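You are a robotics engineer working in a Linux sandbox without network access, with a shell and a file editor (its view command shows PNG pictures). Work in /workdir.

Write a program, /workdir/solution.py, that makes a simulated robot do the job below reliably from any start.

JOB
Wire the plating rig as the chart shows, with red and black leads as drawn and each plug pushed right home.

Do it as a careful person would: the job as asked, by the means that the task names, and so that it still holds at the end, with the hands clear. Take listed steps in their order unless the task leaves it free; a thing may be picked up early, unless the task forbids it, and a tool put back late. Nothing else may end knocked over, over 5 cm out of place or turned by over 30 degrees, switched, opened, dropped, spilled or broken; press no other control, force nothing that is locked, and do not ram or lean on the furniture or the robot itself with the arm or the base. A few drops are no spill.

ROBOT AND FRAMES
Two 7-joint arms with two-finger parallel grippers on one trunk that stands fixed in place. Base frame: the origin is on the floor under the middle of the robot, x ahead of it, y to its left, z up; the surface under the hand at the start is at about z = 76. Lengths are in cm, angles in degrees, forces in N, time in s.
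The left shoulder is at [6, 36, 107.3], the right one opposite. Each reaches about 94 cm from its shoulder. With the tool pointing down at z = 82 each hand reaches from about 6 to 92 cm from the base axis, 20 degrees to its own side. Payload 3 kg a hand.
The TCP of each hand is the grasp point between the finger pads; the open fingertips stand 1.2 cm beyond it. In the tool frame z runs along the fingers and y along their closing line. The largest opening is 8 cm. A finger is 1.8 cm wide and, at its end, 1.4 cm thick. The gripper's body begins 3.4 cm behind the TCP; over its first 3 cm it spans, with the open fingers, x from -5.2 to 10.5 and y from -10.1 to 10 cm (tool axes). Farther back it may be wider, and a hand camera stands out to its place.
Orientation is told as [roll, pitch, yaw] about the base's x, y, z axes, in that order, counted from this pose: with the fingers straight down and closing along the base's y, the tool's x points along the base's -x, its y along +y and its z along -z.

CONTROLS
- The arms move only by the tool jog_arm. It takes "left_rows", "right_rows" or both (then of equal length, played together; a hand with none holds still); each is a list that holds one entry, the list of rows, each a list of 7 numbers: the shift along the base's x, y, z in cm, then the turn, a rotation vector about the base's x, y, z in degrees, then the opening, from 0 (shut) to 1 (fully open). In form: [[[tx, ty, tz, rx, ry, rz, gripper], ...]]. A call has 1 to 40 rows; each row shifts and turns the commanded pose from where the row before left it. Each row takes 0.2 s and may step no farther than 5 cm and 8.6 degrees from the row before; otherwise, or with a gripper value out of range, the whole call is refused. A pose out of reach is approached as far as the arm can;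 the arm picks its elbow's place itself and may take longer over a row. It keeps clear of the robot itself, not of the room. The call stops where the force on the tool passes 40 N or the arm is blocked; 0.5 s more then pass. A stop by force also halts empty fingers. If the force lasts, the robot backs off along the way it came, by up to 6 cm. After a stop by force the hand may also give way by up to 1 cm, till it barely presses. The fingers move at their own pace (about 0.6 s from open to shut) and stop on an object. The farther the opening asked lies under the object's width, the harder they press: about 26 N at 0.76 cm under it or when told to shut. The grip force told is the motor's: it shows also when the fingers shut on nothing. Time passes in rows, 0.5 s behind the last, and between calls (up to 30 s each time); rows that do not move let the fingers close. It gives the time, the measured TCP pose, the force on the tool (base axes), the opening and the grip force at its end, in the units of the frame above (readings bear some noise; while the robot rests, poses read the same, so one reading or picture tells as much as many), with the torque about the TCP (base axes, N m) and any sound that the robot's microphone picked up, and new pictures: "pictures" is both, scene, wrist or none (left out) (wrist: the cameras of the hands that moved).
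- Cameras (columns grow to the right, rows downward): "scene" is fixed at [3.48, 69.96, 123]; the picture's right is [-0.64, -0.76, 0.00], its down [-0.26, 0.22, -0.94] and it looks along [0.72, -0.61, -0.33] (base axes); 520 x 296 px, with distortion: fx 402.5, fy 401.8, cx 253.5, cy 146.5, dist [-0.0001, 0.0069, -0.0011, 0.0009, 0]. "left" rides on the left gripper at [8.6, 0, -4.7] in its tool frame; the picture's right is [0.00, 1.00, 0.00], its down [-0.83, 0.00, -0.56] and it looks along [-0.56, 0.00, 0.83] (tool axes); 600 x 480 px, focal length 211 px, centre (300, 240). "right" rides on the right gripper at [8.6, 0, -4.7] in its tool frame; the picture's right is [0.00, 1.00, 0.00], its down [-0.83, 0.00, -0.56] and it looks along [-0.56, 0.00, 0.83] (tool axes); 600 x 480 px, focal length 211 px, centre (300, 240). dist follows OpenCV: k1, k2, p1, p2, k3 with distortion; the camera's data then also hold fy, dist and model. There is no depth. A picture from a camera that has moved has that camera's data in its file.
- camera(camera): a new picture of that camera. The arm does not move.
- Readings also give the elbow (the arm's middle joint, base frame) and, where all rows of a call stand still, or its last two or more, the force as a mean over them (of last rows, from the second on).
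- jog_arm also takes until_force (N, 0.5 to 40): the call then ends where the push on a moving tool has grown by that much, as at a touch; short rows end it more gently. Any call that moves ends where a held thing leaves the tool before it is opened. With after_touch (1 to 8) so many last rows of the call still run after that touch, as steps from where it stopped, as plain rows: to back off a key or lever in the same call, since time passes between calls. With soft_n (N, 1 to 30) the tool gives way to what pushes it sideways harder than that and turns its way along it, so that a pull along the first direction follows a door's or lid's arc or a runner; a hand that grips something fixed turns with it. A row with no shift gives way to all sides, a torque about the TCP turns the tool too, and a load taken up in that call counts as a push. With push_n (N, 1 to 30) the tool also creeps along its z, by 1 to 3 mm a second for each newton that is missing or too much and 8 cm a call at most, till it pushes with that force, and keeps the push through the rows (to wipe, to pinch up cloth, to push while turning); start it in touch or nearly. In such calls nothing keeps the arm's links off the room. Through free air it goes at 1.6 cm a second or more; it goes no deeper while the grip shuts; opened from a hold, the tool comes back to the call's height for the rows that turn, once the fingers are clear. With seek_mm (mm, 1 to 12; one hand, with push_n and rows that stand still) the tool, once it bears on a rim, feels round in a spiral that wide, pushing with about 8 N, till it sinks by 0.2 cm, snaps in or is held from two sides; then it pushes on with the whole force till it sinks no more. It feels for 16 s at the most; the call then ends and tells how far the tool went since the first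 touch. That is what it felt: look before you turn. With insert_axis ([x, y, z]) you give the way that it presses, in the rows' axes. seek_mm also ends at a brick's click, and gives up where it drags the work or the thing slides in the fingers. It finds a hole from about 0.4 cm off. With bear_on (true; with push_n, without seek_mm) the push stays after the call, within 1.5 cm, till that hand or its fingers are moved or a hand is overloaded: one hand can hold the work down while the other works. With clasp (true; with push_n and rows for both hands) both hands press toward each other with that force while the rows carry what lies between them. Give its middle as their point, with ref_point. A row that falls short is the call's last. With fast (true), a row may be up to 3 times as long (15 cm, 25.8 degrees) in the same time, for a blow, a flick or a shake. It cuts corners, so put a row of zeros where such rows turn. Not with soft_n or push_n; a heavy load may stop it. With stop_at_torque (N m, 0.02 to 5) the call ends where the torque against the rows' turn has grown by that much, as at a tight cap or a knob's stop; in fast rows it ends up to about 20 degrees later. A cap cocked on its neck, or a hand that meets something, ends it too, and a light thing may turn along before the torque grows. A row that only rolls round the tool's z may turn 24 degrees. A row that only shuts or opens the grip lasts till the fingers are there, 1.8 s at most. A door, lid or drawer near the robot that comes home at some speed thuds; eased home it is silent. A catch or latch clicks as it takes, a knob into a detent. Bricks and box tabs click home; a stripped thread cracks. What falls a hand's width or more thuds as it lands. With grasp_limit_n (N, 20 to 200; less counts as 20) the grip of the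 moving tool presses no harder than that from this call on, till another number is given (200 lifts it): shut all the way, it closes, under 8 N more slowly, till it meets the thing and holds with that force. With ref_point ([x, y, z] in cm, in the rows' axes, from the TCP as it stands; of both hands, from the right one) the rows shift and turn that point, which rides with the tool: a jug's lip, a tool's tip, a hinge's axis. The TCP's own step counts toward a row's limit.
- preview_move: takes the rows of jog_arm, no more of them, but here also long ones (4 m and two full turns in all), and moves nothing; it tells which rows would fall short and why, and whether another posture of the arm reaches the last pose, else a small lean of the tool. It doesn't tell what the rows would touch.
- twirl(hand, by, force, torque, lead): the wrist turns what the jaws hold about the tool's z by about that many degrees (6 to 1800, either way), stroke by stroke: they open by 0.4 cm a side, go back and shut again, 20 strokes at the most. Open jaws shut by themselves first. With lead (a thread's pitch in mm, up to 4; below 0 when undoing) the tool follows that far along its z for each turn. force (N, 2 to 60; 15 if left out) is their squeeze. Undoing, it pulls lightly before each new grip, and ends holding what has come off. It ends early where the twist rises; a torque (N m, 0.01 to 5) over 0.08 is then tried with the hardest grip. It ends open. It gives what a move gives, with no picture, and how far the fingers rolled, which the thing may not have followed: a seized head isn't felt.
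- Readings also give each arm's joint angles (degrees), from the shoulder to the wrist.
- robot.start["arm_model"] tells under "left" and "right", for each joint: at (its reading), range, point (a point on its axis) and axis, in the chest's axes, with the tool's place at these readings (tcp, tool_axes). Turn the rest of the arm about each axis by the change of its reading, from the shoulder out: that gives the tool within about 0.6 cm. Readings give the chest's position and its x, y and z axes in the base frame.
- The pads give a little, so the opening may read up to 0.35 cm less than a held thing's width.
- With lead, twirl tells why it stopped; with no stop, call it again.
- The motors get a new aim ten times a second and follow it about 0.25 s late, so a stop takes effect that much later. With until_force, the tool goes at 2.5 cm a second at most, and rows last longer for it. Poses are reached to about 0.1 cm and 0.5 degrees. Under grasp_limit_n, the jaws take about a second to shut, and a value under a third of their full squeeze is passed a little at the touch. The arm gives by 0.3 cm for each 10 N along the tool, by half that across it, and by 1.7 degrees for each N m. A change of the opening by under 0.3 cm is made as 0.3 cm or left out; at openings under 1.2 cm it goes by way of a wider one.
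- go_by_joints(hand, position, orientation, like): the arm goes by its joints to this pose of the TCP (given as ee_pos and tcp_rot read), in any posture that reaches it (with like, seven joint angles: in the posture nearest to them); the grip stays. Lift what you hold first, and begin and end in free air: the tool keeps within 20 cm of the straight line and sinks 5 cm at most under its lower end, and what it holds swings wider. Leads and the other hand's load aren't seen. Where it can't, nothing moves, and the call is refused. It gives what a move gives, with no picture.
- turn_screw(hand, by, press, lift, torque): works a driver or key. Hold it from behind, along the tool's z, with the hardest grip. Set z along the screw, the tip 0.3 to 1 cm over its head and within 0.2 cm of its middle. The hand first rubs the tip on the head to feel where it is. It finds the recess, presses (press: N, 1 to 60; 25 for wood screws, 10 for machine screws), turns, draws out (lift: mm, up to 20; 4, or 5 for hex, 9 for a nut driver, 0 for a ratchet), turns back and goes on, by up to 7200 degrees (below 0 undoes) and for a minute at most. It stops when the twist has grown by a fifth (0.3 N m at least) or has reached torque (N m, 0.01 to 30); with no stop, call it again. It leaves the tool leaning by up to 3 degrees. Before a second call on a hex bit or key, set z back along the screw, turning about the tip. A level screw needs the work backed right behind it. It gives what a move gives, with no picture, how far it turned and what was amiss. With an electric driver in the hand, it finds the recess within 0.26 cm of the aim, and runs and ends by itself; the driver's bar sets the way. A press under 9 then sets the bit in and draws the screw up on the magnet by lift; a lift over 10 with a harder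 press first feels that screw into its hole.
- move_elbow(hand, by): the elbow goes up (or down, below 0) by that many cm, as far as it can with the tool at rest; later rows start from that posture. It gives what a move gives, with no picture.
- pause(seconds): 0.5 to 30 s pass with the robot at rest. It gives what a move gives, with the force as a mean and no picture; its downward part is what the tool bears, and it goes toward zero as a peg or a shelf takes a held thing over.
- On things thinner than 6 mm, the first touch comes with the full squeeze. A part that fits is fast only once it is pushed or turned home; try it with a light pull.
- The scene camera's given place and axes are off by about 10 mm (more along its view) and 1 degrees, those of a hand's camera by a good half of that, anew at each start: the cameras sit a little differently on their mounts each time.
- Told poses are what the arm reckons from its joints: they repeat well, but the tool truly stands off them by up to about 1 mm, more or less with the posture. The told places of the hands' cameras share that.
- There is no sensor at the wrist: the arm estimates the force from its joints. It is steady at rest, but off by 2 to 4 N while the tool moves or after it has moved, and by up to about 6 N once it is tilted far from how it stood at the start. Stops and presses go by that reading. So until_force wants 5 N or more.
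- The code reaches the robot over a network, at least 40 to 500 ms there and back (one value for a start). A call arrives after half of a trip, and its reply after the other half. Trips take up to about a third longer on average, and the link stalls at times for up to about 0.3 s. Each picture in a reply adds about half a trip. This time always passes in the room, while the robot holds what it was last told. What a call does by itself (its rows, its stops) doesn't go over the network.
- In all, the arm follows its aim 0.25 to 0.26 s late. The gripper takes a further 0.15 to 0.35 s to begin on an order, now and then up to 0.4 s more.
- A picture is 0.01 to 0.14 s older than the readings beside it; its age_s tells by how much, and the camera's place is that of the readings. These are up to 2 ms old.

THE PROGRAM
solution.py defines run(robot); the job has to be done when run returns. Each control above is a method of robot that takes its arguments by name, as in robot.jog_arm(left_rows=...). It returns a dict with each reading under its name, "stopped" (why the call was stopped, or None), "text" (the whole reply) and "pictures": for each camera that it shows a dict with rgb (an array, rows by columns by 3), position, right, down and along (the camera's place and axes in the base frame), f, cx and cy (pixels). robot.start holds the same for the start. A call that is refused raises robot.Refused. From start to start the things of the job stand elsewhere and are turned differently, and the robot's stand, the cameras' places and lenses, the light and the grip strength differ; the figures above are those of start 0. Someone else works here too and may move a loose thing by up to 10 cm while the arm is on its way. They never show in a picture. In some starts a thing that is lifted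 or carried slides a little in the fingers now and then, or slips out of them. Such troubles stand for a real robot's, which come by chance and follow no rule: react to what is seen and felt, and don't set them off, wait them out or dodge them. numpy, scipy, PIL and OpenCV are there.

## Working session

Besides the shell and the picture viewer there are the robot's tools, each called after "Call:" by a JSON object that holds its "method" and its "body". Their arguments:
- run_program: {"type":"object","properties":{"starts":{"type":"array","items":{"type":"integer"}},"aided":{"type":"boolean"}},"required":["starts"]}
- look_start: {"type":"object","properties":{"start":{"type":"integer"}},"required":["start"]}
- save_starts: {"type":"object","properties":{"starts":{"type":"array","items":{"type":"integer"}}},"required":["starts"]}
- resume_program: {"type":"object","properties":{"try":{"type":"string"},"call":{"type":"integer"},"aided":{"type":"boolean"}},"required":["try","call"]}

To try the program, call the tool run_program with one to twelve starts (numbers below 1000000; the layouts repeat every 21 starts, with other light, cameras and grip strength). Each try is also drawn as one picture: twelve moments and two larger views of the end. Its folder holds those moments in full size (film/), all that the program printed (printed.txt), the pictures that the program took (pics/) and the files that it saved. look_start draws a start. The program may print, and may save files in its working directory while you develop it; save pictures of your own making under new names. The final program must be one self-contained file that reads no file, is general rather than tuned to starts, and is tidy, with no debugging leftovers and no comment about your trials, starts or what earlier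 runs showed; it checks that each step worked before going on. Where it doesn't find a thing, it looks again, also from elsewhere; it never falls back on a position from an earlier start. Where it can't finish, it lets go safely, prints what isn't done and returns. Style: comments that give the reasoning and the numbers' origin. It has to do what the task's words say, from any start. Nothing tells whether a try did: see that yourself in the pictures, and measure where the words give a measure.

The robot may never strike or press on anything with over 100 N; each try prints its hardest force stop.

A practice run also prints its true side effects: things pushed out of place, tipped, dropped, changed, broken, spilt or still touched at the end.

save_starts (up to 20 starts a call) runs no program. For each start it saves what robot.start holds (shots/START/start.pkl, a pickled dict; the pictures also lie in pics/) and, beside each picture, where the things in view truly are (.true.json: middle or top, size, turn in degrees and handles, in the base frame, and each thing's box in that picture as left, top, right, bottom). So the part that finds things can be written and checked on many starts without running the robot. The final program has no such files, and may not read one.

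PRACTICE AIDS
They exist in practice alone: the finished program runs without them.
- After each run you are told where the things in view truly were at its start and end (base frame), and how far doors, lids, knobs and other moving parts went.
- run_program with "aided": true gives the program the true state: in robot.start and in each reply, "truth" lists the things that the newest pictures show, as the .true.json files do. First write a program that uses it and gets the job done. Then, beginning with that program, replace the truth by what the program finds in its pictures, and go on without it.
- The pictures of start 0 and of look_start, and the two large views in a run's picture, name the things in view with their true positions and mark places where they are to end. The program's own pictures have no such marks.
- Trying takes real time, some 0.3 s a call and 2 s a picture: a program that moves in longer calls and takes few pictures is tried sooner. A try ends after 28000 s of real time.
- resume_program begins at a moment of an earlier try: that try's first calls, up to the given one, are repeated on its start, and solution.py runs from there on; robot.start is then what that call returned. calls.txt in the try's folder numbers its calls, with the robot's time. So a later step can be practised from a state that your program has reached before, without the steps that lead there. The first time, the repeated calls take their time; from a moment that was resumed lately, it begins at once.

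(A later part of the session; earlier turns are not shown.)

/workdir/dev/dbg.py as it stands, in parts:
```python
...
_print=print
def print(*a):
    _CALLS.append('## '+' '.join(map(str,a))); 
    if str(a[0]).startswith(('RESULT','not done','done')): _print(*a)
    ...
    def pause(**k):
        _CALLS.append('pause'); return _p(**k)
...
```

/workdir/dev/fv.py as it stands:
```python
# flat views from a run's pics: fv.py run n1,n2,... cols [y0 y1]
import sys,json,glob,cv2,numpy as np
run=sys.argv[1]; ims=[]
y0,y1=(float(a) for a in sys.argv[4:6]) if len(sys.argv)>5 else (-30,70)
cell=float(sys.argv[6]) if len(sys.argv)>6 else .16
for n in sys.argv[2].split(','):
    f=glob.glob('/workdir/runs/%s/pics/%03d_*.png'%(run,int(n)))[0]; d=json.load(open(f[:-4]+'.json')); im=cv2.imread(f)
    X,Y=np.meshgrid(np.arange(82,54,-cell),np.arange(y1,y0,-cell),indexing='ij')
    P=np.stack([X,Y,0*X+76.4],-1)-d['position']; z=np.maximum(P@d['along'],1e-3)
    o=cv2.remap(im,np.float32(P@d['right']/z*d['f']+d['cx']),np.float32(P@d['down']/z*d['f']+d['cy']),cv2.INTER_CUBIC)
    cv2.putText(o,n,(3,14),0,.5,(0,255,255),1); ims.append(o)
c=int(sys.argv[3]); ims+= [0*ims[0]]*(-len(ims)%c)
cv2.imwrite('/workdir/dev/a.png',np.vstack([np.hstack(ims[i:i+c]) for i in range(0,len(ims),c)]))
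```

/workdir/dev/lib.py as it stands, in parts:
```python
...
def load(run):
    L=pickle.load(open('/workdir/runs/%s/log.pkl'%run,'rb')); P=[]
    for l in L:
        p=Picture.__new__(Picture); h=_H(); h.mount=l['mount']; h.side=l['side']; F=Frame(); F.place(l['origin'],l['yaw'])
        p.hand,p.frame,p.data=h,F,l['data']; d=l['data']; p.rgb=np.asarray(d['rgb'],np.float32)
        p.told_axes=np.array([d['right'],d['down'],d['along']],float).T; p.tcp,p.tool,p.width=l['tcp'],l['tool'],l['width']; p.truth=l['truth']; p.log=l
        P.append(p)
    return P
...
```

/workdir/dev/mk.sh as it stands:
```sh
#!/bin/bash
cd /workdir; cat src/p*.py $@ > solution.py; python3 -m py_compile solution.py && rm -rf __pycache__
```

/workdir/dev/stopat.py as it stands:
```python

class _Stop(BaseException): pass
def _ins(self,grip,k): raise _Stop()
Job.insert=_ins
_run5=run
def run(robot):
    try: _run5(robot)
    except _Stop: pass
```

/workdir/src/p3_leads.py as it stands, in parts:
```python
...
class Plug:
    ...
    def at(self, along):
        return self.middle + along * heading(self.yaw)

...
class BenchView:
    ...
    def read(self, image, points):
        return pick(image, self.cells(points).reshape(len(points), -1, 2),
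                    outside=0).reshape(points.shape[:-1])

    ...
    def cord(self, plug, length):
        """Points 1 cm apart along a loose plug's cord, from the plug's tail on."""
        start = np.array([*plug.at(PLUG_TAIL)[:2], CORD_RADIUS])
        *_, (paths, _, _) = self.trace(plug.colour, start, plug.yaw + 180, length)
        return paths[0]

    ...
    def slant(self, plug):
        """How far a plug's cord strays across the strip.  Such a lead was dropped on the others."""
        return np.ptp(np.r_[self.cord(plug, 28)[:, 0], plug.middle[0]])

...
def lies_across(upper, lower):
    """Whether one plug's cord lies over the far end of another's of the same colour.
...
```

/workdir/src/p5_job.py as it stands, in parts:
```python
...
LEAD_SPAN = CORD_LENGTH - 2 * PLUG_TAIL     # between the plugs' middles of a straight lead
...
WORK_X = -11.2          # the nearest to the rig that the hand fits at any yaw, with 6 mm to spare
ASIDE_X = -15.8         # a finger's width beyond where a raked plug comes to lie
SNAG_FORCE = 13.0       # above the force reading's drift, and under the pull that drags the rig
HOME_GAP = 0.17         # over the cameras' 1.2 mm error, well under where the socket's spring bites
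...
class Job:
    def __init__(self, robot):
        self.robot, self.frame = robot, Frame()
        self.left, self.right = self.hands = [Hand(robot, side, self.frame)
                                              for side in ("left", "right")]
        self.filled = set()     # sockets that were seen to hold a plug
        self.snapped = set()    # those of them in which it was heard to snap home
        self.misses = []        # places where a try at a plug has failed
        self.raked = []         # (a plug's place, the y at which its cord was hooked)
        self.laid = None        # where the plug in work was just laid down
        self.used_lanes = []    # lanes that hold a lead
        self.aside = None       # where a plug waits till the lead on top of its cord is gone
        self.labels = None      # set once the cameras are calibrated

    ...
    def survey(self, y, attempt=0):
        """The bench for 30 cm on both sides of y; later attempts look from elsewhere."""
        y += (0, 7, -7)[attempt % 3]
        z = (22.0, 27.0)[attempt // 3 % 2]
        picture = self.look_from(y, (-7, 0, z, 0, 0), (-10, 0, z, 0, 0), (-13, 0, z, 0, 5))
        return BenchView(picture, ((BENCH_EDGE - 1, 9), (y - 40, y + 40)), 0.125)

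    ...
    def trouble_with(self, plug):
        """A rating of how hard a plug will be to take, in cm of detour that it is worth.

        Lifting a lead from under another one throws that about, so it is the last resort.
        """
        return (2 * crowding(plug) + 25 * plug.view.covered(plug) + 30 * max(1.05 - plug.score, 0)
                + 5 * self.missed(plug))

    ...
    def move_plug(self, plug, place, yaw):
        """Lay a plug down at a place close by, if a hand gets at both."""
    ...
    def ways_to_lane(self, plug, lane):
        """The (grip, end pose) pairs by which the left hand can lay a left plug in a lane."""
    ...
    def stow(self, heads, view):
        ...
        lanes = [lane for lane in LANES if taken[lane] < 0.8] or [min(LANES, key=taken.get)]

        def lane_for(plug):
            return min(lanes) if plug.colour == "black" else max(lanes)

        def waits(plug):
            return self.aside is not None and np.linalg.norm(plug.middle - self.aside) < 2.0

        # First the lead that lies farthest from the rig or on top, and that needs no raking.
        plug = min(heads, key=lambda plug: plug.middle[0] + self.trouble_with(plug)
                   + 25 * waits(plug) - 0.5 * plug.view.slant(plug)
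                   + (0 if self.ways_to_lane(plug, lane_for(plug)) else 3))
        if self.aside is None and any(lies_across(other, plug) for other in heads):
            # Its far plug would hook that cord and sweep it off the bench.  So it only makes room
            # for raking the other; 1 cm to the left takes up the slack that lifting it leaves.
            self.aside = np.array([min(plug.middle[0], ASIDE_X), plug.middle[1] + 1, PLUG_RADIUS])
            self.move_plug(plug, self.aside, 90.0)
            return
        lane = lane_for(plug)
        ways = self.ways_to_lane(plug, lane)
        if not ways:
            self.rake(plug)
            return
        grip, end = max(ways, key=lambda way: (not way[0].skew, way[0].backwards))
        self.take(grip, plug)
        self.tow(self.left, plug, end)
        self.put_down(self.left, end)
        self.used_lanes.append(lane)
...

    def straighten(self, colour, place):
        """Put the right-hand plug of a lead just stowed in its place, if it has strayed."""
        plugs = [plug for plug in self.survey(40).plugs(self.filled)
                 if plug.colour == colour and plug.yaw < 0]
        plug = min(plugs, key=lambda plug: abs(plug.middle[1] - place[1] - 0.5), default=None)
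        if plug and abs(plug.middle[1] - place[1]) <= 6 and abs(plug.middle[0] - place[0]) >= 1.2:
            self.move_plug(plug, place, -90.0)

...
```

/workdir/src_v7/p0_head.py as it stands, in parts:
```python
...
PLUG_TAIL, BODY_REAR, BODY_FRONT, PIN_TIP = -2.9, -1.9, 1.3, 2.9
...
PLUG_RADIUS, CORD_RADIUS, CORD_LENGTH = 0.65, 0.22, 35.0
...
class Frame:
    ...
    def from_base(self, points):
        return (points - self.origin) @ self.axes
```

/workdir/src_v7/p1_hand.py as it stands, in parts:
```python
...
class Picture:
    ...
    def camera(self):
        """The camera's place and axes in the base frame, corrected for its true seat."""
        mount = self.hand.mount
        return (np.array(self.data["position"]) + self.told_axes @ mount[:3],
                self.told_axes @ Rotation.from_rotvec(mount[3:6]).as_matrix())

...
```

```bash
cd /workdir; python3 - <<'EOF'
import glob,json
for f in sorted(glob.glob('runs/045_start7173/pics/*.json'))[:48]:
    d=json.load(open(f)); print(f.split('/')[-1][:-5],[round(x) for x in d['position']],end=' | ')
EOF
echo; grep camera runs/045_start7173/calls.txt | head -45 | tr '\n' ';'
```

```text
000_left [47, 29, 111] | 000_right [53, -25, 120] | 000_scene [29, 78, 142] | 003_right [61, -15, 104] | 006_right [62, -1, 95] | 008_right [60, -11, 86] | 012_right [62, -20, 96] | 016_left [61, 21, 104] | 018_left [61, 8, 95] | 021_left [60, 17, 87] | 024_left [62, 27, 96] | 040_left [63, 48, 103] | 043_left [63, 17, 103] | 046_left [61, 31, 93] | 058_left [75, 19, 115] | 069_left [63, 43, 103] | 072_left [71, 48, 93] | 086_left [63, 48, 103] | 089_left [63, 17, 103] | 091_left [68, 21, 93] | 106_left [63, 48, 103] | 108_left [63, 17, 103] | 118_left [63, 48, 103] | 120_left [63, 17, 103] | 122_left [58, 25, 93] | 133_left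 [72, 15, 115] | 143_left [63, 43, 103] | 145_left [70, 51, 93] | 159_left [63, 48, 103] | 161_left [63, 17, 103] | 163_left [62, 39, 93] | 174_left [66, 27, 115] | 183_left [63, 43, 103] | 185_left [65, 58, 93] | 199_left [63, 48, 103] | 201_left [63, 17, 103] | 203_left [60, -9, 103] | 214_left [63, 48, 103] | 216_left [63, 17, 103] | 218_left [60, -9, 103] | 222_right [66, -14, 90] | 239_right [73, -16, 94] | 241_right [63, 2, 103] | 250_right [63, 2, 103] | 252_right [65, 4, 90] | 270_right [73, 2, 94] | 273_left [63, 48, 103] | 275_left [63, 17, 103] | 
3 5.2 s camera;5 7.4 s camera;7 10.0 s camera;10 13.1 s camera;13 19.1 s camera;15 21.3 s camera;17 23.9 s camera;20 27.1 s camera;32 53.5 s camera;34 56.0 s camera;36 61.1 s camera;45 78.8 s camera;53 105.2 s camera;55 109.2 s camera;67 128.0 s camera;69 131.4 s camera;71 136.9 s camera;83 155.3 s camera;85 158.5 s camera;93 173.2 s camera;95 175.8 s camera;97 179.8 s camera;106 197.6 s camera;114 223.9 s camera;116 227.7 s camera;128 246.8 s camera;130 249.2 s camera;132 253.4 s camera;141 270.0 s camera;149 296.3 s camera;151 299.7 s camera;163 318.4 s camera;165 320.9 s camera;167 323.5 s camera;177 345.5 s camera;179 348.8 s camera;181 352.1 s camera;184 361.2 s camera;200 389.4 s camera;202 392.1 s camera;210 407.1 s camera;212 410.7 s camera;228 445.2 s camera;231 451.7 s camera;233 454.1 s camera;
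```

```bash
cd /workdir; python3 dev/fv.py 045_start7173 89,108,120,143,161,201 2 -25 62 0.14
```

```text
(no output)
```

View /workdir/dev/a.png

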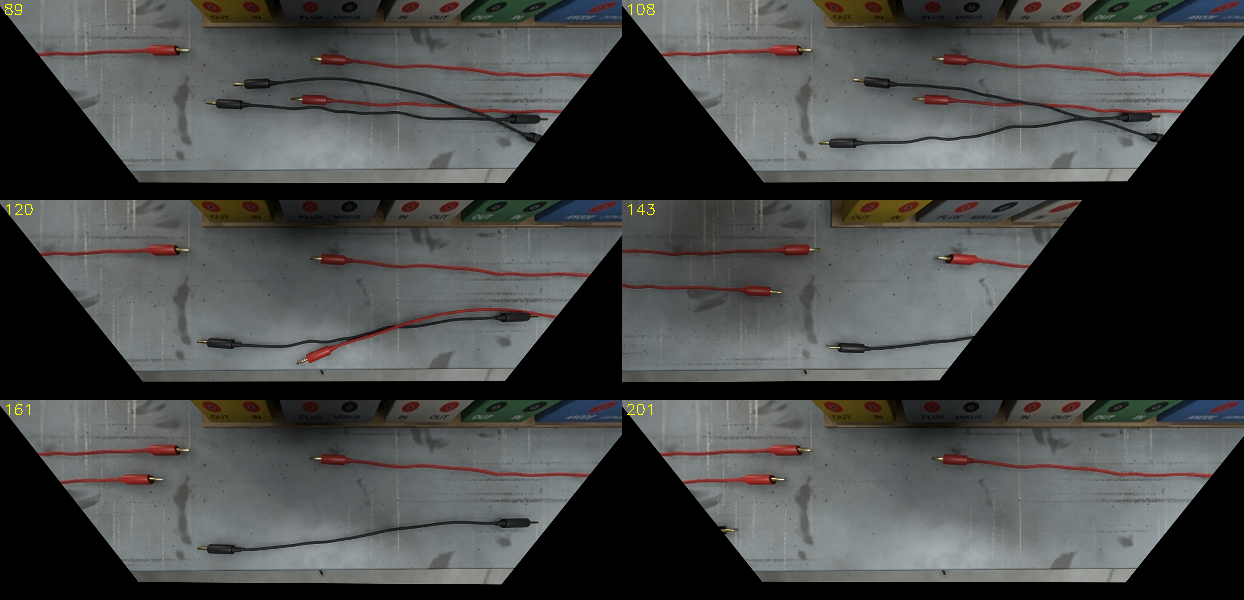

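```bash
cd /workdir; cat > dev/stoprake.py <<'EOF'

class _Stop(BaseException): pass
def _tell(self,tag):
    T={}
    for cam in ('scene','left'):
        for t in self.robot.camera(camera=cam).get('truth') or []:
            if t['name'].endswith('plug'):
                c=tuple(np.round(self.frame.from_base(np.array(t['centre'])),1).tolist())
                if c[1]<30 and c[0]<-6: T[c[1]//1.5,c[0]//1.5]=(t['name'][0],)+c
    _print(tag,sorted(T.values(),key=lambda c:c[2]))
_rk=Job.rake
def _rake(self,plug):
    _rk(self,plug); _tell(self,'after rake'); self.robot.pause(seconds=3); _tell(self,'later'); raise _Stop()
Job.rake=_rake
_run5=run
def run(robot):
    try: _run5(robot)
    except _Stop: pass
EOF
dev/mk.sh dev/dbg.py dev/stoprake.py; for s in 6060 6165 5010 7026; do grep -A7 -m1 '^## raking' runs/042_start$s/trace.txt | cut -c1-110; done
```

```text
## raking the b(-8.6,23.3) 94 s1.50 c0.00
left n3 {} -> [-6.29, 19.4, 12.61, -0.05, 9.9] w0.00 F[-0.1, -2.0, 1.0] t150.4   J[11, 32, 1, 105, -4, 33, 14]
left n4 {} -> [-6.28, 19.46, 3.04, -0.15, 10.0] w0.00 F[-0.5, -0.3, 1.4] t151.8   J[12, 43, 0, 103, -5, 25, 16
left n7 {'until_force': 6} -> [-6.27, 19.47, 1.47, -0.15, 10.0] w0.00 F[-1.5, 0.0, 2.2] t153.8   J[12, 45, 0, 
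left n11 {'until_force': 10} -> [-11.23, 19.49, 1.49, -0.05, 10.0] w0.00 F[0.8, -1.0, 0.1] t156.6   J[13, 39, 
left n1 {} -> [-10.73, 19.52, 2.4, -0.05, 9.9] w0.00 F[-1.0, -1.6, 0.3] t157.4   J[12, 38, 0, 113, -5, 19, 17]
left n3 {} -> [-10.76, 19.47, 12.59, 0.35, 10.0] w0.00 F[-0.3, -1.2, -0.2] t158.5   J[13, 26, -1, 116, -5, 29,
left n7 {} -> [-6.95, 45.07, 21.91, -0.25, -0.3] w2.60 F[-2.3, -0.7, -0.3] t160.5   J[-7, 26, -3, 96, 2, 58, -
## raking the b(-8.4,22.8) 94 s1.50 c0.00
left n3 {} -> [-6.26, 19.0, 12.49, -0.0, 9.8] w0.00 F[-1.9, 0.3, 0.0] t157.2   J[12, 32, 0, 105, -4, 34, 15]
left n4 {} -> [-6.32, 18.9, 3.13, 0.1, 10.1] w0.00 F[-0.9, 1.0, -0.8] t158.7   J[12, 43, 0, 103, -4, 25, 16]
left n7 {'until_force': 6} -> [-6.29, 18.88, 1.54, -0.0, 10.1] w0.00 F[-0.8, -0.1, 0.5] t160.8   J[12, 45, 0, 
left n11 {'until_force': 10} -> [-11.31, 18.91, 1.54, -0.0, 10.2] w0.00 F[-0.9, 0.8, -1.0] t163.6   J[14, 39, 
left n1 {} -> [-10.85, 18.89, 2.44, -0.0, 10.1] w0.00 F[-0.1, 1.1, -0.1] t164.5   J[14, 38, -1, 113, -5, 19, 1
left n3 {} -> [-10.85, 18.98, 12.53, 0.1, 10.0] w0.00 F[-1.1, -0.1, -0.7] t165.8   J[12, 26, 0, 116, -4, 29, 1
left n7 {} -> [-7.03, 44.92, 22.1, -0.4, 0.3] w2.59 F[-1.6, 0.0, -0.4] t167.8   J[-8, 26, -3, 96, 2, 58, -12]
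## raking the b(-8.8,23.2) 96 s1.48 c0.00
left n3 {} -> [-6.37, 19.27, 12.47, -0.29, 10.1] w0.00 F[-0.7, -0.7, 1.5] t166.3   J[12, 32, -1, 106, -3, 33, 
left n4 {} -> [-6.36, 19.35, 3.03, -0.29, 10.2] w0.00 F[-1.1, -0.6, 0.5] t168.6   J[13, 42, -1, 104, -3, 24, 1
left n7 {'until_force': 6} -> [-6.35, 19.28, 1.49, 0.21, 10.2] w0.00 F[-1.4, -0.6, 0.1] t170.7   J[13, 44, -2,
left n10 {'until_force': 10} -> [-11.27, 19.34, 1.57, 0.21, 10.0] w0.00 F[-1.1, -0.6, -0.9] t173.4   J[14, 38,
left n1 {} -> [-10.83, 19.33, 2.46, 0.21, 9.8] w0.00 F[-0.7, -0.1, 0.8] t174.3   J[14, 38, -2, 114, -4, 19, 17
left n3 {} -> [-10.77, 19.33, 12.52, 0.21, 9.8] w0.00 F[-1.6, 0.0, 0.3] t175.7   J[14, 26, -2, 116, -3, 29, 16
left n7 {} -> [-7.0, 45.07, 22.01, -0.09, 0.1] w2.60 F[-0.8, -0.5, 0.1] t177.9   J[-6, 26, -5, 96, 3, 58, -12]
## raking the b(-8.7,23.0) 92 s1.50 c0.00
left n3 {} -> [-6.58, 19.16, 12.55, -0.12, 9.9] w0.00 F[2.3, 0.3, -0.7] t169.0   J[11, 31, 1, 106, -4, 33, 15]
left n4 {} -> [-6.51, 19.1, 2.94, -0.12, 9.8] w0.00 F[2.1, 1.4, 2.3] t170.7   J[12, 42, 0, 104, -5, 24, 16]
left n6 {'until_force': 6} -> [-6.61, 19.06, 1.57, -0.22, 10.3] w0.00 F[3.2, 2.7, 1.5] t172.7   J[12, 44, 0, 1
left n10 {'until_force': 10} -> [-11.3, 19.14, 1.56, -0.12, 10.3] w0.00 F[3.6, -0.3, 1.4] t175.5   J[14, 38, -
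left n1 {} -> [-10.82, 19.11, 2.6, -0.12, 10.1] w0.00 F[3.1, 0.3, -0.8] t176.5   J[12, 38, 0, 114, -5, 19, 17]
left n3 {} -> [-10.82, 19.12, 12.39, -0.12, 10.2] w0.00 F[3.1, 0.3, -0.4] t177.9   J[13, 26, 0, 116, -5, 29, 1
left n7 {} -> [-6.93, 44.97, 22.06, -0.22, 0.1] w2.59 F[2.7, 0.4, -0.1] t180.1   J[-8, 26, -3, 96, 2, 58, -12]
```

Call:
{"method": "run_program", "body": {"starts": [7173], "aided": true}}

```text
start 7173: the program ran to its end; ended at 176 s after 96 calls; force stops 0; side effects: none; picture: runs/046_start7173/film.png
truly, at the start (base frame, cm): red lead middle [62.3, 3.2, 76.3]; red plug middle [61.8, 23.4, 76.6], turned 1.0 degrees; red plug middle [62.2, -17.0, 76.7], turned 177.0 degrees; black lead middle [66.8, 9.4, 76.4]; black plug middle [67.6, 29.6, 76.6], turned -3.0 degrees; black plug middle [65.3, -10.8, 76.6], turned 177.0 degrees; red lead middle [67.6, -1.9, 76.3]; red plug middle [68.7, 18.3, 76.6], turned 177.0 degrees; red plug middle [66.6, -22.1, 76.6], turned -2.0 degrees; black lead middle [69.7, 6.0, 76.5]; black plug middle [70.9, 25.9, 76.6], turned 1.0 degrees; black plug middle [62.2, -12.1, 77.2], turned 146.0 degrees; red lead middle [72.7, -4.4, 76.3]; red plug middle [74.1, 15.7, 76.6], turned 176.0 degrees; red plug middle [71.5, -24.6, 76.6], turned -5.0 degrees; wiring chart middle [94.2, 29.5, 89.6], turned -90.0 degrees
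truly, at the end (base frame, cm): red lead middle [75.2, 57.5, 76.3]; red plug middle [75.3, 37.3, 76.6], turned 1.0 degrees; black lead middle [64.3, 10.3, 76.3]; black plug middle [63.0, 30.5, 76.7], turned 32.0 degrees; black plug middle [66.2, -9.8, 76.7], turned 167.0 degrees; red lead middle [67.4, -1.9, 76.3]; red plug middle [67.0, 18.2, 76.7], turned -176.0 degrees; red plug middle [66.5, -22.1, 76.7], turned 3.0 degrees; black lead middle [67.7, 6.6, 76.6]; black plug middle [67.0, 26.5, 76.7], turned 7.0 degrees; black plug middle [62.3, -12.3, 76.7], turned 151.0 degrees; red lead middle [72.7, -4.4, 76.3]; red plug middle [74.1, 15.7, 76.6], turned 176.0 degrees; red plug middle [71.5, -24.6, 76.6], turned -5.0 degrees; plating rig middle [82.8, 3.0, 81.1], turned -90.0 degrees; wiring chart middle [94.2, 29.5, 89.6], turned -90.0 degrees
after rake [('r', -7.5, -27.7, 0.5), ('r', -12.5, -25.2, 0.6), ('b', -16.7, -15.4, 0.6), ('b', -12.8, -12.9, 0.6), ('r', -11.9, 15.1, 0.6), ('b', -11.9, 23.4, 0.6), ('b', -15.9, 27.4, 0.6)]
later [('r', -7.5, -27.7, 0.5), ('r', -12.5, -25.2, 0.6), ('b', -16.7, -15.4, 0.6), ('b', -12.8, -12.9, 0.6), ('r', -11.9, 15.1, 0.6), ('b', -11.9, 23.4, 0.6), ('b', -15.9, 27.4, 0.6)]
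troubles 0 rakes 1 relays 0 snaps 0 thuds 0 untwist 0 edge ['0.00'] repush 0
```

```bash
cd /workdir; sed -n 83,96p runs/045_start7173/calls.txt; cat > solution.py <<'EOF'
def run(robot):
    print(robot.start['left_ee_pos'], robot.start['left_tcp_rot'], robot.start['left_grip_width'], robot.start['left_force'], robot.start.get('heard'))
    robot.camera(camera='left'); robot.camera(camera='scene')
EOF
```

```text
83 155.3 s camera
84 158.3 s jog_arm
85 158.5 s camera
86 162.0 s jog_arm
87 163.6 s jog_arm
88 165.7 s jog_arm
89 168.5 s jog_arm
90 169.4 s jog_arm
91 170.8 s jog_arm
92 173.0 s jog_arm
93 173.2 s camera
94 175.6 s jog_arm
95 175.8 s camera
96 179.6 s jog_arm
```

Call:
{"method": "resume_program", "body": {"try": "045_start7173", "call": 89, "aided": true}}

```text
start 7173: the program ran to its end; ended at 169 s after 2 calls; force stops 0; side effects: pl black4 a on the floor; pl black4 b on the floor; picture: runs/047_start7173/film.png
truly, at the start (base frame, cm): red lead middle [62.3, 3.2, 76.3]; red plug middle [61.8, 23.4, 76.6], turned 1.0 degrees; red plug middle [62.2, -17.0, 76.7], turned 177.0 degrees; black lead middle [66.8, 9.4, 76.4]; black plug middle [67.6, 29.6, 76.6], turned -3.0 degrees; black plug middle [65.3, -10.8, 76.6], turned 177.0 degrees; red lead middle [67.6, -1.9, 76.3]; red plug middle [68.7, 18.3, 76.6], turned 177.0 degrees; red plug middle [66.6, -22.1, 76.6], turned -2.0 degrees; black lead middle [69.7, 6.0, 76.5]; black plug middle [70.9, 25.9, 76.6], turned 1.0 degrees; black plug middle [62.2, -12.1, 77.2], turned 146.0 degrees; red lead middle [72.7, -4.4, 76.3]; red plug middle [74.1, 15.7, 76.6], turned 176.0 degrees; red plug middle [71.5, -24.6, 76.6], turned -5.0 degrees; wiring chart middle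 [94.2, 29.5, 89.6], turned -90.0 degrees
truly, at the end (base frame, cm): red lead middle [75.3, 57.7, 76.3]; red plug middle [75.4, 37.4, 76.6], turned 1.0 degrees; black lead middle [64.3, 10.6, 76.3]; black plug middle [63.0, 30.7, 76.7], turned 0.0 degrees; black plug middle [66.2, -9.5, 76.7], turned -179.0 degrees; red lead middle [65.7, -1.7, 76.4]; red plug middle [61.1, 17.7, 76.7], turned -158.0 degrees; red plug middle [64.1, -21.4, 76.7], turned -20.0 degrees; black lead middle [57.7, 25.1, 59.9]; black plug middle [59.5, 17.9, 78.5], turned -165.0 degrees; black plug middle [58.2, 31.3, 40.7], turned 12.0 degrees; red lead middle [72.7, -4.4, 76.3]; red plug middle [74.1, 15.7, 76.6], turned 176.0 degrees; red plug middle [71.5, -24.6, 76.6], turned -5.0 degrees; plating rig middle [82.8, 3.0, 81.1], turned -90.0 degrees; wiring chart middle [94.2, 29.5, 89.6], turned -90.0 degrees
[67.65, 22.19, 77.4] [-0.1, -9.9, -0.3] 0.0 [1.9, 0.5, -1.8] None
```

```bash
cd /workdir; cat > solution.py <<'EOF'
import numpy as np
def tell(robot,tag):
    T={}
    for cam in ('scene','right'):
        for t in robot.camera(camera=cam).get('truth') or []:
            if t['name']=='black plug':
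                c=tuple(np.round(np.array(t['centre'])-[79,3.1,76],1).tolist()); T[c[1]//1.5,c[0]//1.5]=c
    print(tag,sorted(T.values(),key=lambda c:c[1]))
def run(robot):
    print(robot.start['left_ee_pos']); tell(robot,'start')
    for k in range(5):
        r=robot.jog_arm(left_rows=[[[-.5,0,0,0,0,0,0]]*2],until_force=10,pictures='none'); tell(robot,r['left_ee_pos'])
EOF
```

```text
(no output)
```

Call:
{"method": "resume_program", "body": {"try": "045_start7173", "call": 88, "aided": true}}

```text
start 7173: the program ran to its end; ended at 175 s after 17 calls; force stops 0; side effects: pl black4 lead is still touched; picture: runs/048_start7173/film.png
truly, at the start (base frame, cm): red lead middle [62.3, 3.2, 76.3]; red plug middle [61.8, 23.4, 76.6], turned 1.0 degrees; red plug middle [62.2, -17.0, 76.7], turned 177.0 degrees; black lead middle [66.8, 9.4, 76.4]; black plug middle [67.6, 29.6, 76.6], turned -3.0 degrees; black plug middle [65.3, -10.8, 76.6], turned 177.0 degrees; red lead middle [67.6, -1.9, 76.3]; red plug middle [68.7, 18.3, 76.6], turned 177.0 degrees; red plug middle [66.6, -22.1, 76.6], turned -2.0 degrees; black lead middle [69.7, 6.0, 76.5]; black plug middle [70.9, 25.9, 76.6], turned 1.0 degrees; black plug middle [62.2, -12.1, 77.2], turned 146.0 degrees; red lead middle [72.7, -4.4, 76.3]; red plug middle [74.1, 15.7, 76.6], turned 176.0 degrees; red plug middle [71.5, -24.6, 76.6], turned -5.0 degrees; wiring chart middle [94.2, 29.5, 89.6], turned -90.0 degrees
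truly, at the end (base frame, cm): red lead middle [75.3, 57.7, 76.3]; red plug middle [75.2, 77.9, 76.7], turned -178.0 degrees; red plug middle [75.4, 37.4, 76.6], turned 1.0 degrees; black lead middle [64.4, 10.6, 76.3]; black plug middle [62.9, 30.8, 76.6], turned 0.0 degrees; black plug middle [66.2, -9.5, 76.7], turned -179.0 degrees; red lead middle [67.3, -1.9, 76.4]; red plug middle [66.2, 18.2, 76.7], turned 9.0 degrees; red plug middle [66.2, -22.1, 76.7], turned 177.0 degrees; black lead middle [65.9, 6.6, 76.5]; black plug middle [66.1, 26.5, 76.7], turned 5.0 degrees; black plug middle [59.8, -12.2, 76.7], turned 153.0 degrees; red lead middle [72.7, -4.4, 76.3]; red plug middle [74.1, 15.7, 76.6], turned 176.0 degrees; red plug middle [71.5, -24.6, 76.6], turned -5.0 degrees; plating rig middle [82.8, 3.0, 81.1], turned -90.0 degrees
[72.54, 22.13, 77.41]
start [(-15.9, -16.4, 0.7), (-12.8, -12.6, 0.7), (-7.9, 23.1, 0.7), (-16.1, 27.7, 0.6)]
[71.54, 22.18, 77.43] [(-16.2, -16.4, 0.7), (-12.8, -12.6, 0.7), (-8.2, 23.1, 0.6), (-16.1, 27.7, 0.6)]
[70.47, 22.19, 77.35] [(-17.0, -16.1, 0.7), (-12.8, -12.6, 0.7), (-9.4, 23.3, 0.6), (-16.1, 27.7, 0.6)]
[69.55, 22.15, 77.44] [(-17.2, -16.1, 0.7), (-12.8, -12.6, 0.7), (-10.4, 23.3, 0.7), (-16.1, 27.7, 0.6)]
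[68.55, 22.12, 77.39] [(-18.4, -15.7, 0.7), (-12.8, -12.6, 0.7), (-11.8, 23.4, 0.7), (-16.1, 27.7, 0.6)]
[67.51, 22.14, 77.4] [(-19.2, -15.3, 0.7), (-12.8, -12.6, 0.7), (-12.9, 23.4, 0.7), (-16.1, 27.7, 0.6)]
```

```bash
cd /workdir; cp -r src src_v8; python3 - <<'EOF'
p='src/p5_job.py'; s=open(p).read()
s=s.replace('''        self.aside = None       # where a plug waits till the lead on top of its cord is gone
''','''        self.uncrossings = 0    # tries at taking one lead off another
''')
s=s.replace('''ASIDE_X = -15.8         # a finger's width beyond where a raked plug comes to lie
''','')
old=s[s.index("        def waits(plug):"):s.index("        lane = lane_for(plug)\n        ways")]
new='''        # First the lead that lies farthest from the rig or on top, and that needs no raking.
        plug = min(heads, key=lambda plug: plug.middle[0] + self.trouble_with(plug)
                   - 0.5 * plug.view.slant(plug)
                   + (0 if self.ways_to_lane(plug, lane_for(plug)) else 3))
        upper = next((other for other in heads if lies_across(other, plug)), None)
        if upper and self.uncrossings < 3:
            self.uncross(upper)
            return
'''
s=s.replace(old,new)
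s=s.replace('''        self.aside = None
''','')
s=s.replace('''    def straighten(self, colour, place):''','''    def uncross(self, head):
        """Lay the lead with this left plug straight, by moving its far plug toward the rig.

        Left across the far end of another lead, it would be hooked by that one's plug and swept
        off the bench; raked as it lies, it would slide over the edge as a whole.
        """
        self.uncrossings += 1
        tail = head.view.cord(head, round(CORD_LENGTH))[-1]
        plugs = [plug for plug in self.survey(tail[1], self.uncrossings - 1).plugs(self.filled)
                 if plug.colour == head.colour and plug.yaw < 0
                 and np.linalg.norm(plug.at(PLUG_TAIL) - tail) < 5]
        if plugs:
            self.move_plug(min(plugs, key=lambda plug: plug.middle[0]),
                           np.array([WORK_X, head.middle[1] - LEAD_SPAN, PLUG_RADIUS]), -90.0)

    def straighten(self, colour, place):''')
open(p,'w').write(s)
EOF
awk 'length>100' src/*.py; grep -n aside src/p5_job.py; dev/mk.sh dev/dbg.py dev/stopat.py
```

```text
230:            # A finger stands on a neighbouring lead.  Opening under light pressure rolls it aside,
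```

Call:
{"method": "run_program", "body": {"starts": [7173,6060,6165,5010,7194,7215], "aided": true}}

```text
start 7173: the program ran to its end; ended at 377 s after 184 calls; force stops 0; side effects: pl red2 b is still touched; picture: runs/049_start7173/film.png
truly, at the start (base frame, cm): red lead middle [62.3, 3.2, 76.3]; red plug middle [61.8, 23.4, 76.6], turned 1.0 degrees; red plug middle [62.2, -17.0, 76.7], turned 177.0 degrees; black lead middle [66.8, 9.4, 76.4]; black plug middle [67.6, 29.6, 76.6], turned -3.0 degrees; black plug middle [65.3, -10.8, 76.6], turned 177.0 degrees; red lead middle [67.6, -1.9, 76.3]; red plug middle [68.7, 18.3, 76.6], turned 177.0 degrees; red plug middle [66.6, -22.1, 76.6], turned -2.0 degrees; black lead middle [69.7, 6.0, 76.5]; black plug middle [70.9, 25.9, 76.6], turned 1.0 degrees; black plug middle [62.2, -12.1, 77.2], turned 146.0 degrees; red lead middle [72.7, -4.4, 76.3]; red plug middle [74.1, 15.7, 76.6], turned 176.0 degrees; red plug middle [71.5, -24.6, 76.6], turned -5.0 degrees; wiring chart middle [94.2, 29.5, 89.6], turned -90.0 degrees
truly, at the end (base frame, cm): red lead middle [75.3, 57.5, 76.3]; red plug middle [70.6, 42.6, 76.7], turned 157.0 degrees; red lead middle [67.3, -5.3, 79.0]; red plug middle [70.0, 14.3, 76.7], turned -9.0 degrees; red plug middle [66.8, -24.5, 84.0], turned 175.0 degrees; caliper jaw middle [86.1, -34.3, 77.0], slid to -0.0 (shut 0.0, open 13.0); slide caliper middle [87.7, -41.0, 76.2], turned -90.0 degrees; ball peen hammer middle [98.5, -30.0, 77.5], turned 90.0 degrees; plating rig middle [82.8, 3.0, 81.1], turned -90.0 degrees; right wing nut middle [98.0, -6.0, 81.1], turned to -0.0 degrees (shut 0.0, open 1440.0); stud board middle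 [98.0, -2.0, 79.4], turned -90.0 degrees
truly, parts that move: caliper jaw slides from 0 (shut) to 130 (open) mm: -0 at the start, -0 to -0 on the way, -0 at the end; right wing nut turns from 0 (shut) to 1440 (open) degrees: -0 at the start, -0 to -0 on the way, -0 at the end
troubles 0 rakes 2 relays 0 snaps 0 thuds 0 untwist 0 edge ['0.00', '0.00', '0.00', '0.00'] repush 0

start 6060: the program ran to its end; ended at 408 s after 221 calls; force stops 0; side effects: pl red2 b is still touched; picture: runs/049_start6060/film.png
truly, at the start (base frame, cm): red lead middle [62.3, 3.2, 76.3]; red plug middle [61.8, 23.4, 76.6], turned 1.0 degrees; red plug middle [62.2, -17.0, 76.7], turned 177.0 degrees; black lead middle [66.8, 9.4, 76.4]; black plug middle [67.6, 29.6, 76.6], turned -3.0 degrees; black plug middle [65.3, -10.8, 76.6], turned 177.0 degrees; red lead middle [67.6, -1.9, 76.3]; red plug middle [68.7, 18.3, 76.6], turned 177.0 degrees; red plug middle [66.6, -22.1, 76.6], turned -2.0 degrees; black lead middle [69.7, 6.0, 76.5]; black plug middle [70.9, 25.9, 76.6], turned 1.0 degrees; black plug middle [62.2, -12.1, 77.2], turned 146.0 degrees; red lead middle [72.7, -4.4, 76.3]; red plug middle [74.1, 15.7, 76.6], turned 176.0 degrees; red plug middle [71.5, -24.6, 76.6], turned -5.0 degrees; wiring chart middle [94.2, 29.5, 89.6], turned -90.0 degrees
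truly, at the end (base frame, cm): red lead middle [75.3, 57.5, 76.3]; black plug middle [64.5, 48.6, 76.7], turned 179.0 degrees; red lead middle [71.3, 62.6, 76.3]; red plug middle [71.1, 42.4, 76.7], turned 168.0 degrees; black lead middle [67.6, 65.5, 76.3]; black plug middle [67.4, 45.3, 76.7], turned 169.0 degrees; red lead middle [67.4, -5.2, 78.9]; red plug middle [70.0, 14.4, 76.7], turned -8.0 degrees; red plug middle [66.6, -24.4, 83.9], turned 177.0 degrees; caliper jaw middle [86.1, -34.3, 77.0], slid to -0.0 (shut 0.0, open 13.0); slide caliper middle [87.7, -41.0, 76.2], turned -90.0 degrees; ball peen hammer middle [98.5, -30.0, 77.5], turned 90.0 degrees; plating rig middle [82.8, 3.0, 81.1], turned -90.0 degrees; right wing nut middle [98.0, -6.0, 81.1], turned to -0.0 degrees (shut 0.0, open 1440.0); stud board middle [98.0, -2.0, 79.4], turned -90.0 degrees
truly, parts that move: caliper jaw slides from 0 (shut) to 130 (open) mm: -0 at the start, -0 to -0 on the way, -0 at the end; right wing nut turns from 0 (shut) to 1440 (open) degrees: -0 at the start, -0 to -0 on the way, -0 at the end
troubles 0 rakes 3 relays 0 snaps 0 thuds 0 untwist 1 edge ['0.00', '0.00', '0.00', '0.00'] repush 0

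start 6165: the program ran to its end; ended at 543 s after 293 calls; force stops 0; side effects: pl red2 b is still touched; picture: runs/049_start6165/film.png
truly, at the start (base frame, cm): red lead middle [62.3, 3.2, 76.3]; red plug middle [61.8, 23.4, 76.6], turned 1.0 degrees; red plug middle [62.2, -17.0, 76.7], turned 177.0 degrees; black lead middle [66.8, 9.4, 76.4]; black plug middle [67.6, 29.6, 76.6], turned -3.0 degrees; black plug middle [65.3, -10.8, 76.6], turned 177.0 degrees; red lead middle [67.6, -1.9, 76.3]; red plug middle [68.7, 18.3, 76.6], turned 177.0 degrees; red plug middle [66.6, -22.1, 76.6], turned -2.0 degrees; black lead middle [69.7, 6.0, 76.5]; black plug middle [70.9, 25.9, 76.6], turned 1.0 degrees; black plug middle [62.2, -12.1, 77.2], turned 146.0 degrees; red lead middle [72.7, -4.4, 76.3]; red plug middle [74.1, 15.7, 76.6], turned 176.0 degrees; red plug middle [71.5, -24.6, 76.6], turned -5.0 degrees; caliper jaw middle [86.1, -34.3, 77.0], slid to -0.0 (shut 0.0, open 13.0)
truly, at the end (base frame, cm): red lead middle [75.4, 57.5, 76.3]; red lead middle [71.7, 62.5, 76.3]; red lead middle [67.5, -5.2, 79.0]; red plug middle [69.9, 14.5, 76.7], turned -7.0 degrees; red plug middle [66.9, -24.4, 84.1], turned 149.0 degrees; caliper jaw middle [86.1, -34.3, 77.0], slid to -0.0 (shut 0.0, open 13.0); slide caliper middle [87.7, -41.0, 76.2], turned -90.0 degrees; ball peen hammer middle [98.5, -30.0, 77.5], turned 90.0 degrees; plating rig middle [82.8, 3.0, 81.1], turned -90.0 degrees; right wing nut middle [98.0, -6.0, 81.1], turned to -0.0 degrees (shut 0.0, open 1440.0); stud board middle [98.0, -2.0, 79.4], turned -90.0 degrees; left wing nut middle [98.0, 2.0, 81.1], turned to -0.0 degrees (shut 0.0, open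 1440.0)
truly, parts that move: caliper jaw slides from 0 (shut) to 130 (open) mm: -0 at the start, -0 to -0 on the way, -0 at the end; right wing nut turns from 0 (shut) to 1440 (open) degrees: -0 at the start, -0 to -0 on the way, -0 at the end; left wing nut turns from 0 (shut) to 1440 (open) degrees: -0 at the start, -0 to -0 on the way, -0 at the end
troubles 2 rakes 2 relays 0 snaps 0 thuds 0 untwist 2 edge ['0.00', '0.00', '0.00', '0.00'] repush 0

start 5010: the program ran to its end; ended at 439 s after 213 calls; force stops 0; side effects: pl red2 b is still touched; picture: runs/049_start5010/film.png
truly, at the start (base frame, cm): red lead middle [62.3, 3.2, 76.3]; red plug middle [61.8, 23.4, 76.6], turned 1.0 degrees; red plug middle [62.2, -17.0, 76.7], turned 177.0 degrees; black lead middle [66.8, 9.4, 76.4]; black plug middle [67.6, 29.6, 76.6], turned -3.0 degrees; black plug middle [65.3, -10.8, 76.6], turned 177.0 degrees; red lead middle [67.6, -1.9, 76.3]; red plug middle [68.7, 18.3, 76.6], turned 177.0 degrees; red plug middle [66.6, -22.1, 76.6], turned -2.0 degrees; black lead middle [69.7, 6.0, 76.5]; black plug middle [70.9, 25.9, 76.6], turned 1.0 degrees; black plug middle [62.2, -12.1, 77.2], turned 146.0 degrees; red lead middle [72.7, -4.4, 76.3]; red plug middle [74.1, 15.7, 76.6], turned 176.0 degrees; red plug middle [71.5, -24.6, 76.6], turned -5.0 degrees
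truly, at the end (base frame, cm): red lead middle [75.3, 57.6, 76.3]; red plug middle [75.1, 77.8, 76.7], turned -178.0 degrees; red plug middle [75.5, 37.4, 76.6], turned 1.0 degrees; black lead middle [63.5, 69.1, 76.5]; black plug middle [63.6, 48.9, 76.7], turned -3.0 degrees; red lead middle [71.5, 62.4, 76.4]; red plug middle [71.6, 42.2, 76.7], turned -180.0 degrees; black lead middle [67.2, 65.2, 76.5]; black plug middle [67.1, 45.0, 76.7], turned -2.0 degrees; red lead middle [67.9, -4.9, 79.0]; red plug middle [69.9, 14.7, 76.7], turned -6.0 degrees; red plug middle [67.1, -24.2, 84.0], turned 176.0 degrees; caliper jaw middle [86.1, -34.3, 77.0], slid to -0.0 (shut 0.0, open 13.0); slide caliper middle [87.7, -41.0, 76.2], turned -90.0 degrees; ball peen hammer middle [98.5, -30.0, 77.5], turned 90.0 degrees; plating rig middle [82.8, 3.0, 81.1], turned -90.0 degrees
truly, parts that move: caliper jaw slides from 0 (shut) to 130 (open) mm: -0 at the start, -0 to -0 on the way, -0 at the end
troubles 0 rakes 4 relays 0 snaps 0 thuds 0 untwist 1 edge ['0.00', '0.00', '0.00', '0.00'] repush 0

start 7194: the program ran to its end; ended at 390 s after 203 calls; force stops 0; side effects: pl red2 b is still touched; picture: runs/049_start7194/film.png
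truly, at the start (base frame, cm): red lead middle [62.3, 3.2, 76.3]; red plug middle [61.8, 23.4, 76.6], turned 1.0 degrees; red plug middle [62.2, -17.0, 76.7], turned 177.0 degrees; black lead middle [66.8, 9.4, 76.4]; black plug middle [67.6, 29.6, 76.6], turned -3.0 degrees; black plug middle [65.3, -10.8, 76.6], turned 177.0 degrees; red lead middle [67.6, -1.9, 76.3]; red plug middle [68.7, 18.3, 76.6], turned 177.0 degrees; red plug middle [66.6, -22.1, 76.6], turned -2.0 degrees; black lead middle [69.7, 6.0, 76.5]; black plug middle [70.9, 25.9, 76.6], turned 1.0 degrees; black plug middle [62.2, -12.1, 77.2], turned 146.0 degrees; red lead middle [72.7, -4.4, 76.3]; red plug middle [74.1, 15.7, 76.6], turned 176.0 degrees; red plug middle [71.5, -24.6, 76.6], turned -5.0 degrees; plating rig middle [82.8, 3.0, 81.1], turned -90.0 degrees
truly, at the end (base frame, cm): red lead middle [75.3, 57.6, 76.3]; red plug middle [75.5, 37.4, 76.6], turned 1.0 degrees; red lead middle [71.5, 62.1, 76.3]; red plug middle [71.3, 41.9, 76.7], turned 4.0 degrees; black plug middle [67.6, 45.1, 76.7], turned 178.0 degrees; red lead middle [67.6, -5.1, 79.1]; red plug middle [70.1, 14.5, 76.7], turned 171.0 degrees; red plug middle [67.0, -24.4, 83.9], turned 7.0 degrees; caliper jaw middle [86.1, -34.3, 77.0], slid to -0.0 (shut 0.0, open 13.0); slide caliper middle [87.7, -41.0, 76.2], turned -90.0 degrees; ball peen hammer middle [98.5, -30.0, 77.5], turned 90.0 degrees; plating rig middle [82.8, 3.0, 81.1], turned -90.0 degrees; right wing nut middle [98.0, -6.0, 81.1], turned to -0.0 degrees (shut 0.0, open 1440.0); stud board middle [98.0, -2.0, 79.4], turned -90.0 degrees
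truly, parts that move: caliper jaw slides from 0 (shut) to 130 (open) mm: -0 at the start, -0 to -0 on the way, -0 at the end; right wing nut turns from 0 (shut) to 1440 (open) degrees: -0 at the start, -0 to -0 on the way, -0 at the end
troubles 0 rakes 3 relays 0 snaps 0 thuds 0 untwist 1 edge ['0.00', '0.00', '0.00', '0.00'] repush 0

start 7215: the program ran to its end; ended at 479 s after 205 calls; force stops 0; side effects: pl red2 b is still touched; picture: runs/049_start7215/film.png
truly, at the start (base frame, cm): red lead middle [62.3, 3.2, 76.3]; red plug middle [61.8, 23.4, 76.6], turned 1.0 degrees; red plug middle [62.2, -17.0, 76.7], turned 177.0 degrees; black lead middle [66.8, 9.4, 76.4]; black plug middle [67.6, 29.6, 76.6], turned -3.0 degrees; black plug middle [65.3, -10.8, 76.6], turned 177.0 degrees; red lead middle [67.6, -1.9, 76.3]; red plug middle [68.7, 18.3, 76.6], turned 177.0 degrees; red plug middle [66.6, -22.1, 76.6], turned -2.0 degrees; black lead middle [69.7, 6.0, 76.5]; black plug middle [70.9, 25.9, 76.6], turned 1.0 degrees; black plug middle [62.2, -12.1, 77.2], turned 146.0 degrees; red lead middle [72.7, -4.4, 76.3]; red plug middle [74.1, 15.7, 76.6], turned 176.0 degrees; red plug middle [71.5, -24.6, 76.6], turned -5.0 degrees; wiring chart middle [94.2, 29.5, 89.6], turned -90.0 degrees
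truly, at the end (base frame, cm): red lead middle [75.2, 57.6, 76.3]; black plug middle [64.8, 48.6, 76.7], turned -176.0 degrees; red lead middle [71.2, 61.1, 76.3]; black lead middle [67.6, 65.3, 76.3]; black plug middle [67.5, 45.1, 76.7], turned 179.0 degrees; red lead middle [67.4, -5.1, 78.9]; red plug middle [70.0, 14.5, 76.7], turned -8.0 degrees; red plug middle [67.0, -24.4, 83.8], turned 174.0 degrees; caliper jaw middle [86.1, -34.3, 77.0], slid to -0.0 (shut 0.0, open 13.0); slide caliper middle [87.7, -41.0, 76.2], turned -90.0 degrees; ball peen hammer middle [98.5, -30.0, 77.5], turned 90.0 degrees; plating rig middle [82.8, 3.0, 81.1], turned -90.0 degrees; right wing nut middle [98.0, -6.0, 81.1], turned to -0.0 degrees (shut 0.0, open 1440.0); stud board middle [98.0, -2.0, 79.4], turned -90.0 degrees
truly, parts that move: caliper jaw slides from 0 (shut) to 130 (open) mm: -0 at the start, -0 to -0 on the way, -0 at the end; right wing nut turns from 0 (shut) to 1440 (open) degrees: -0 at the start, -0 to -0 on the way, -0 at the end
troubles 0 rakes 2 relays 0 snaps 0 thuds 0 untwist 1 edge ['0.00', '0.00', '0.00', '0.00'] repush 0
```

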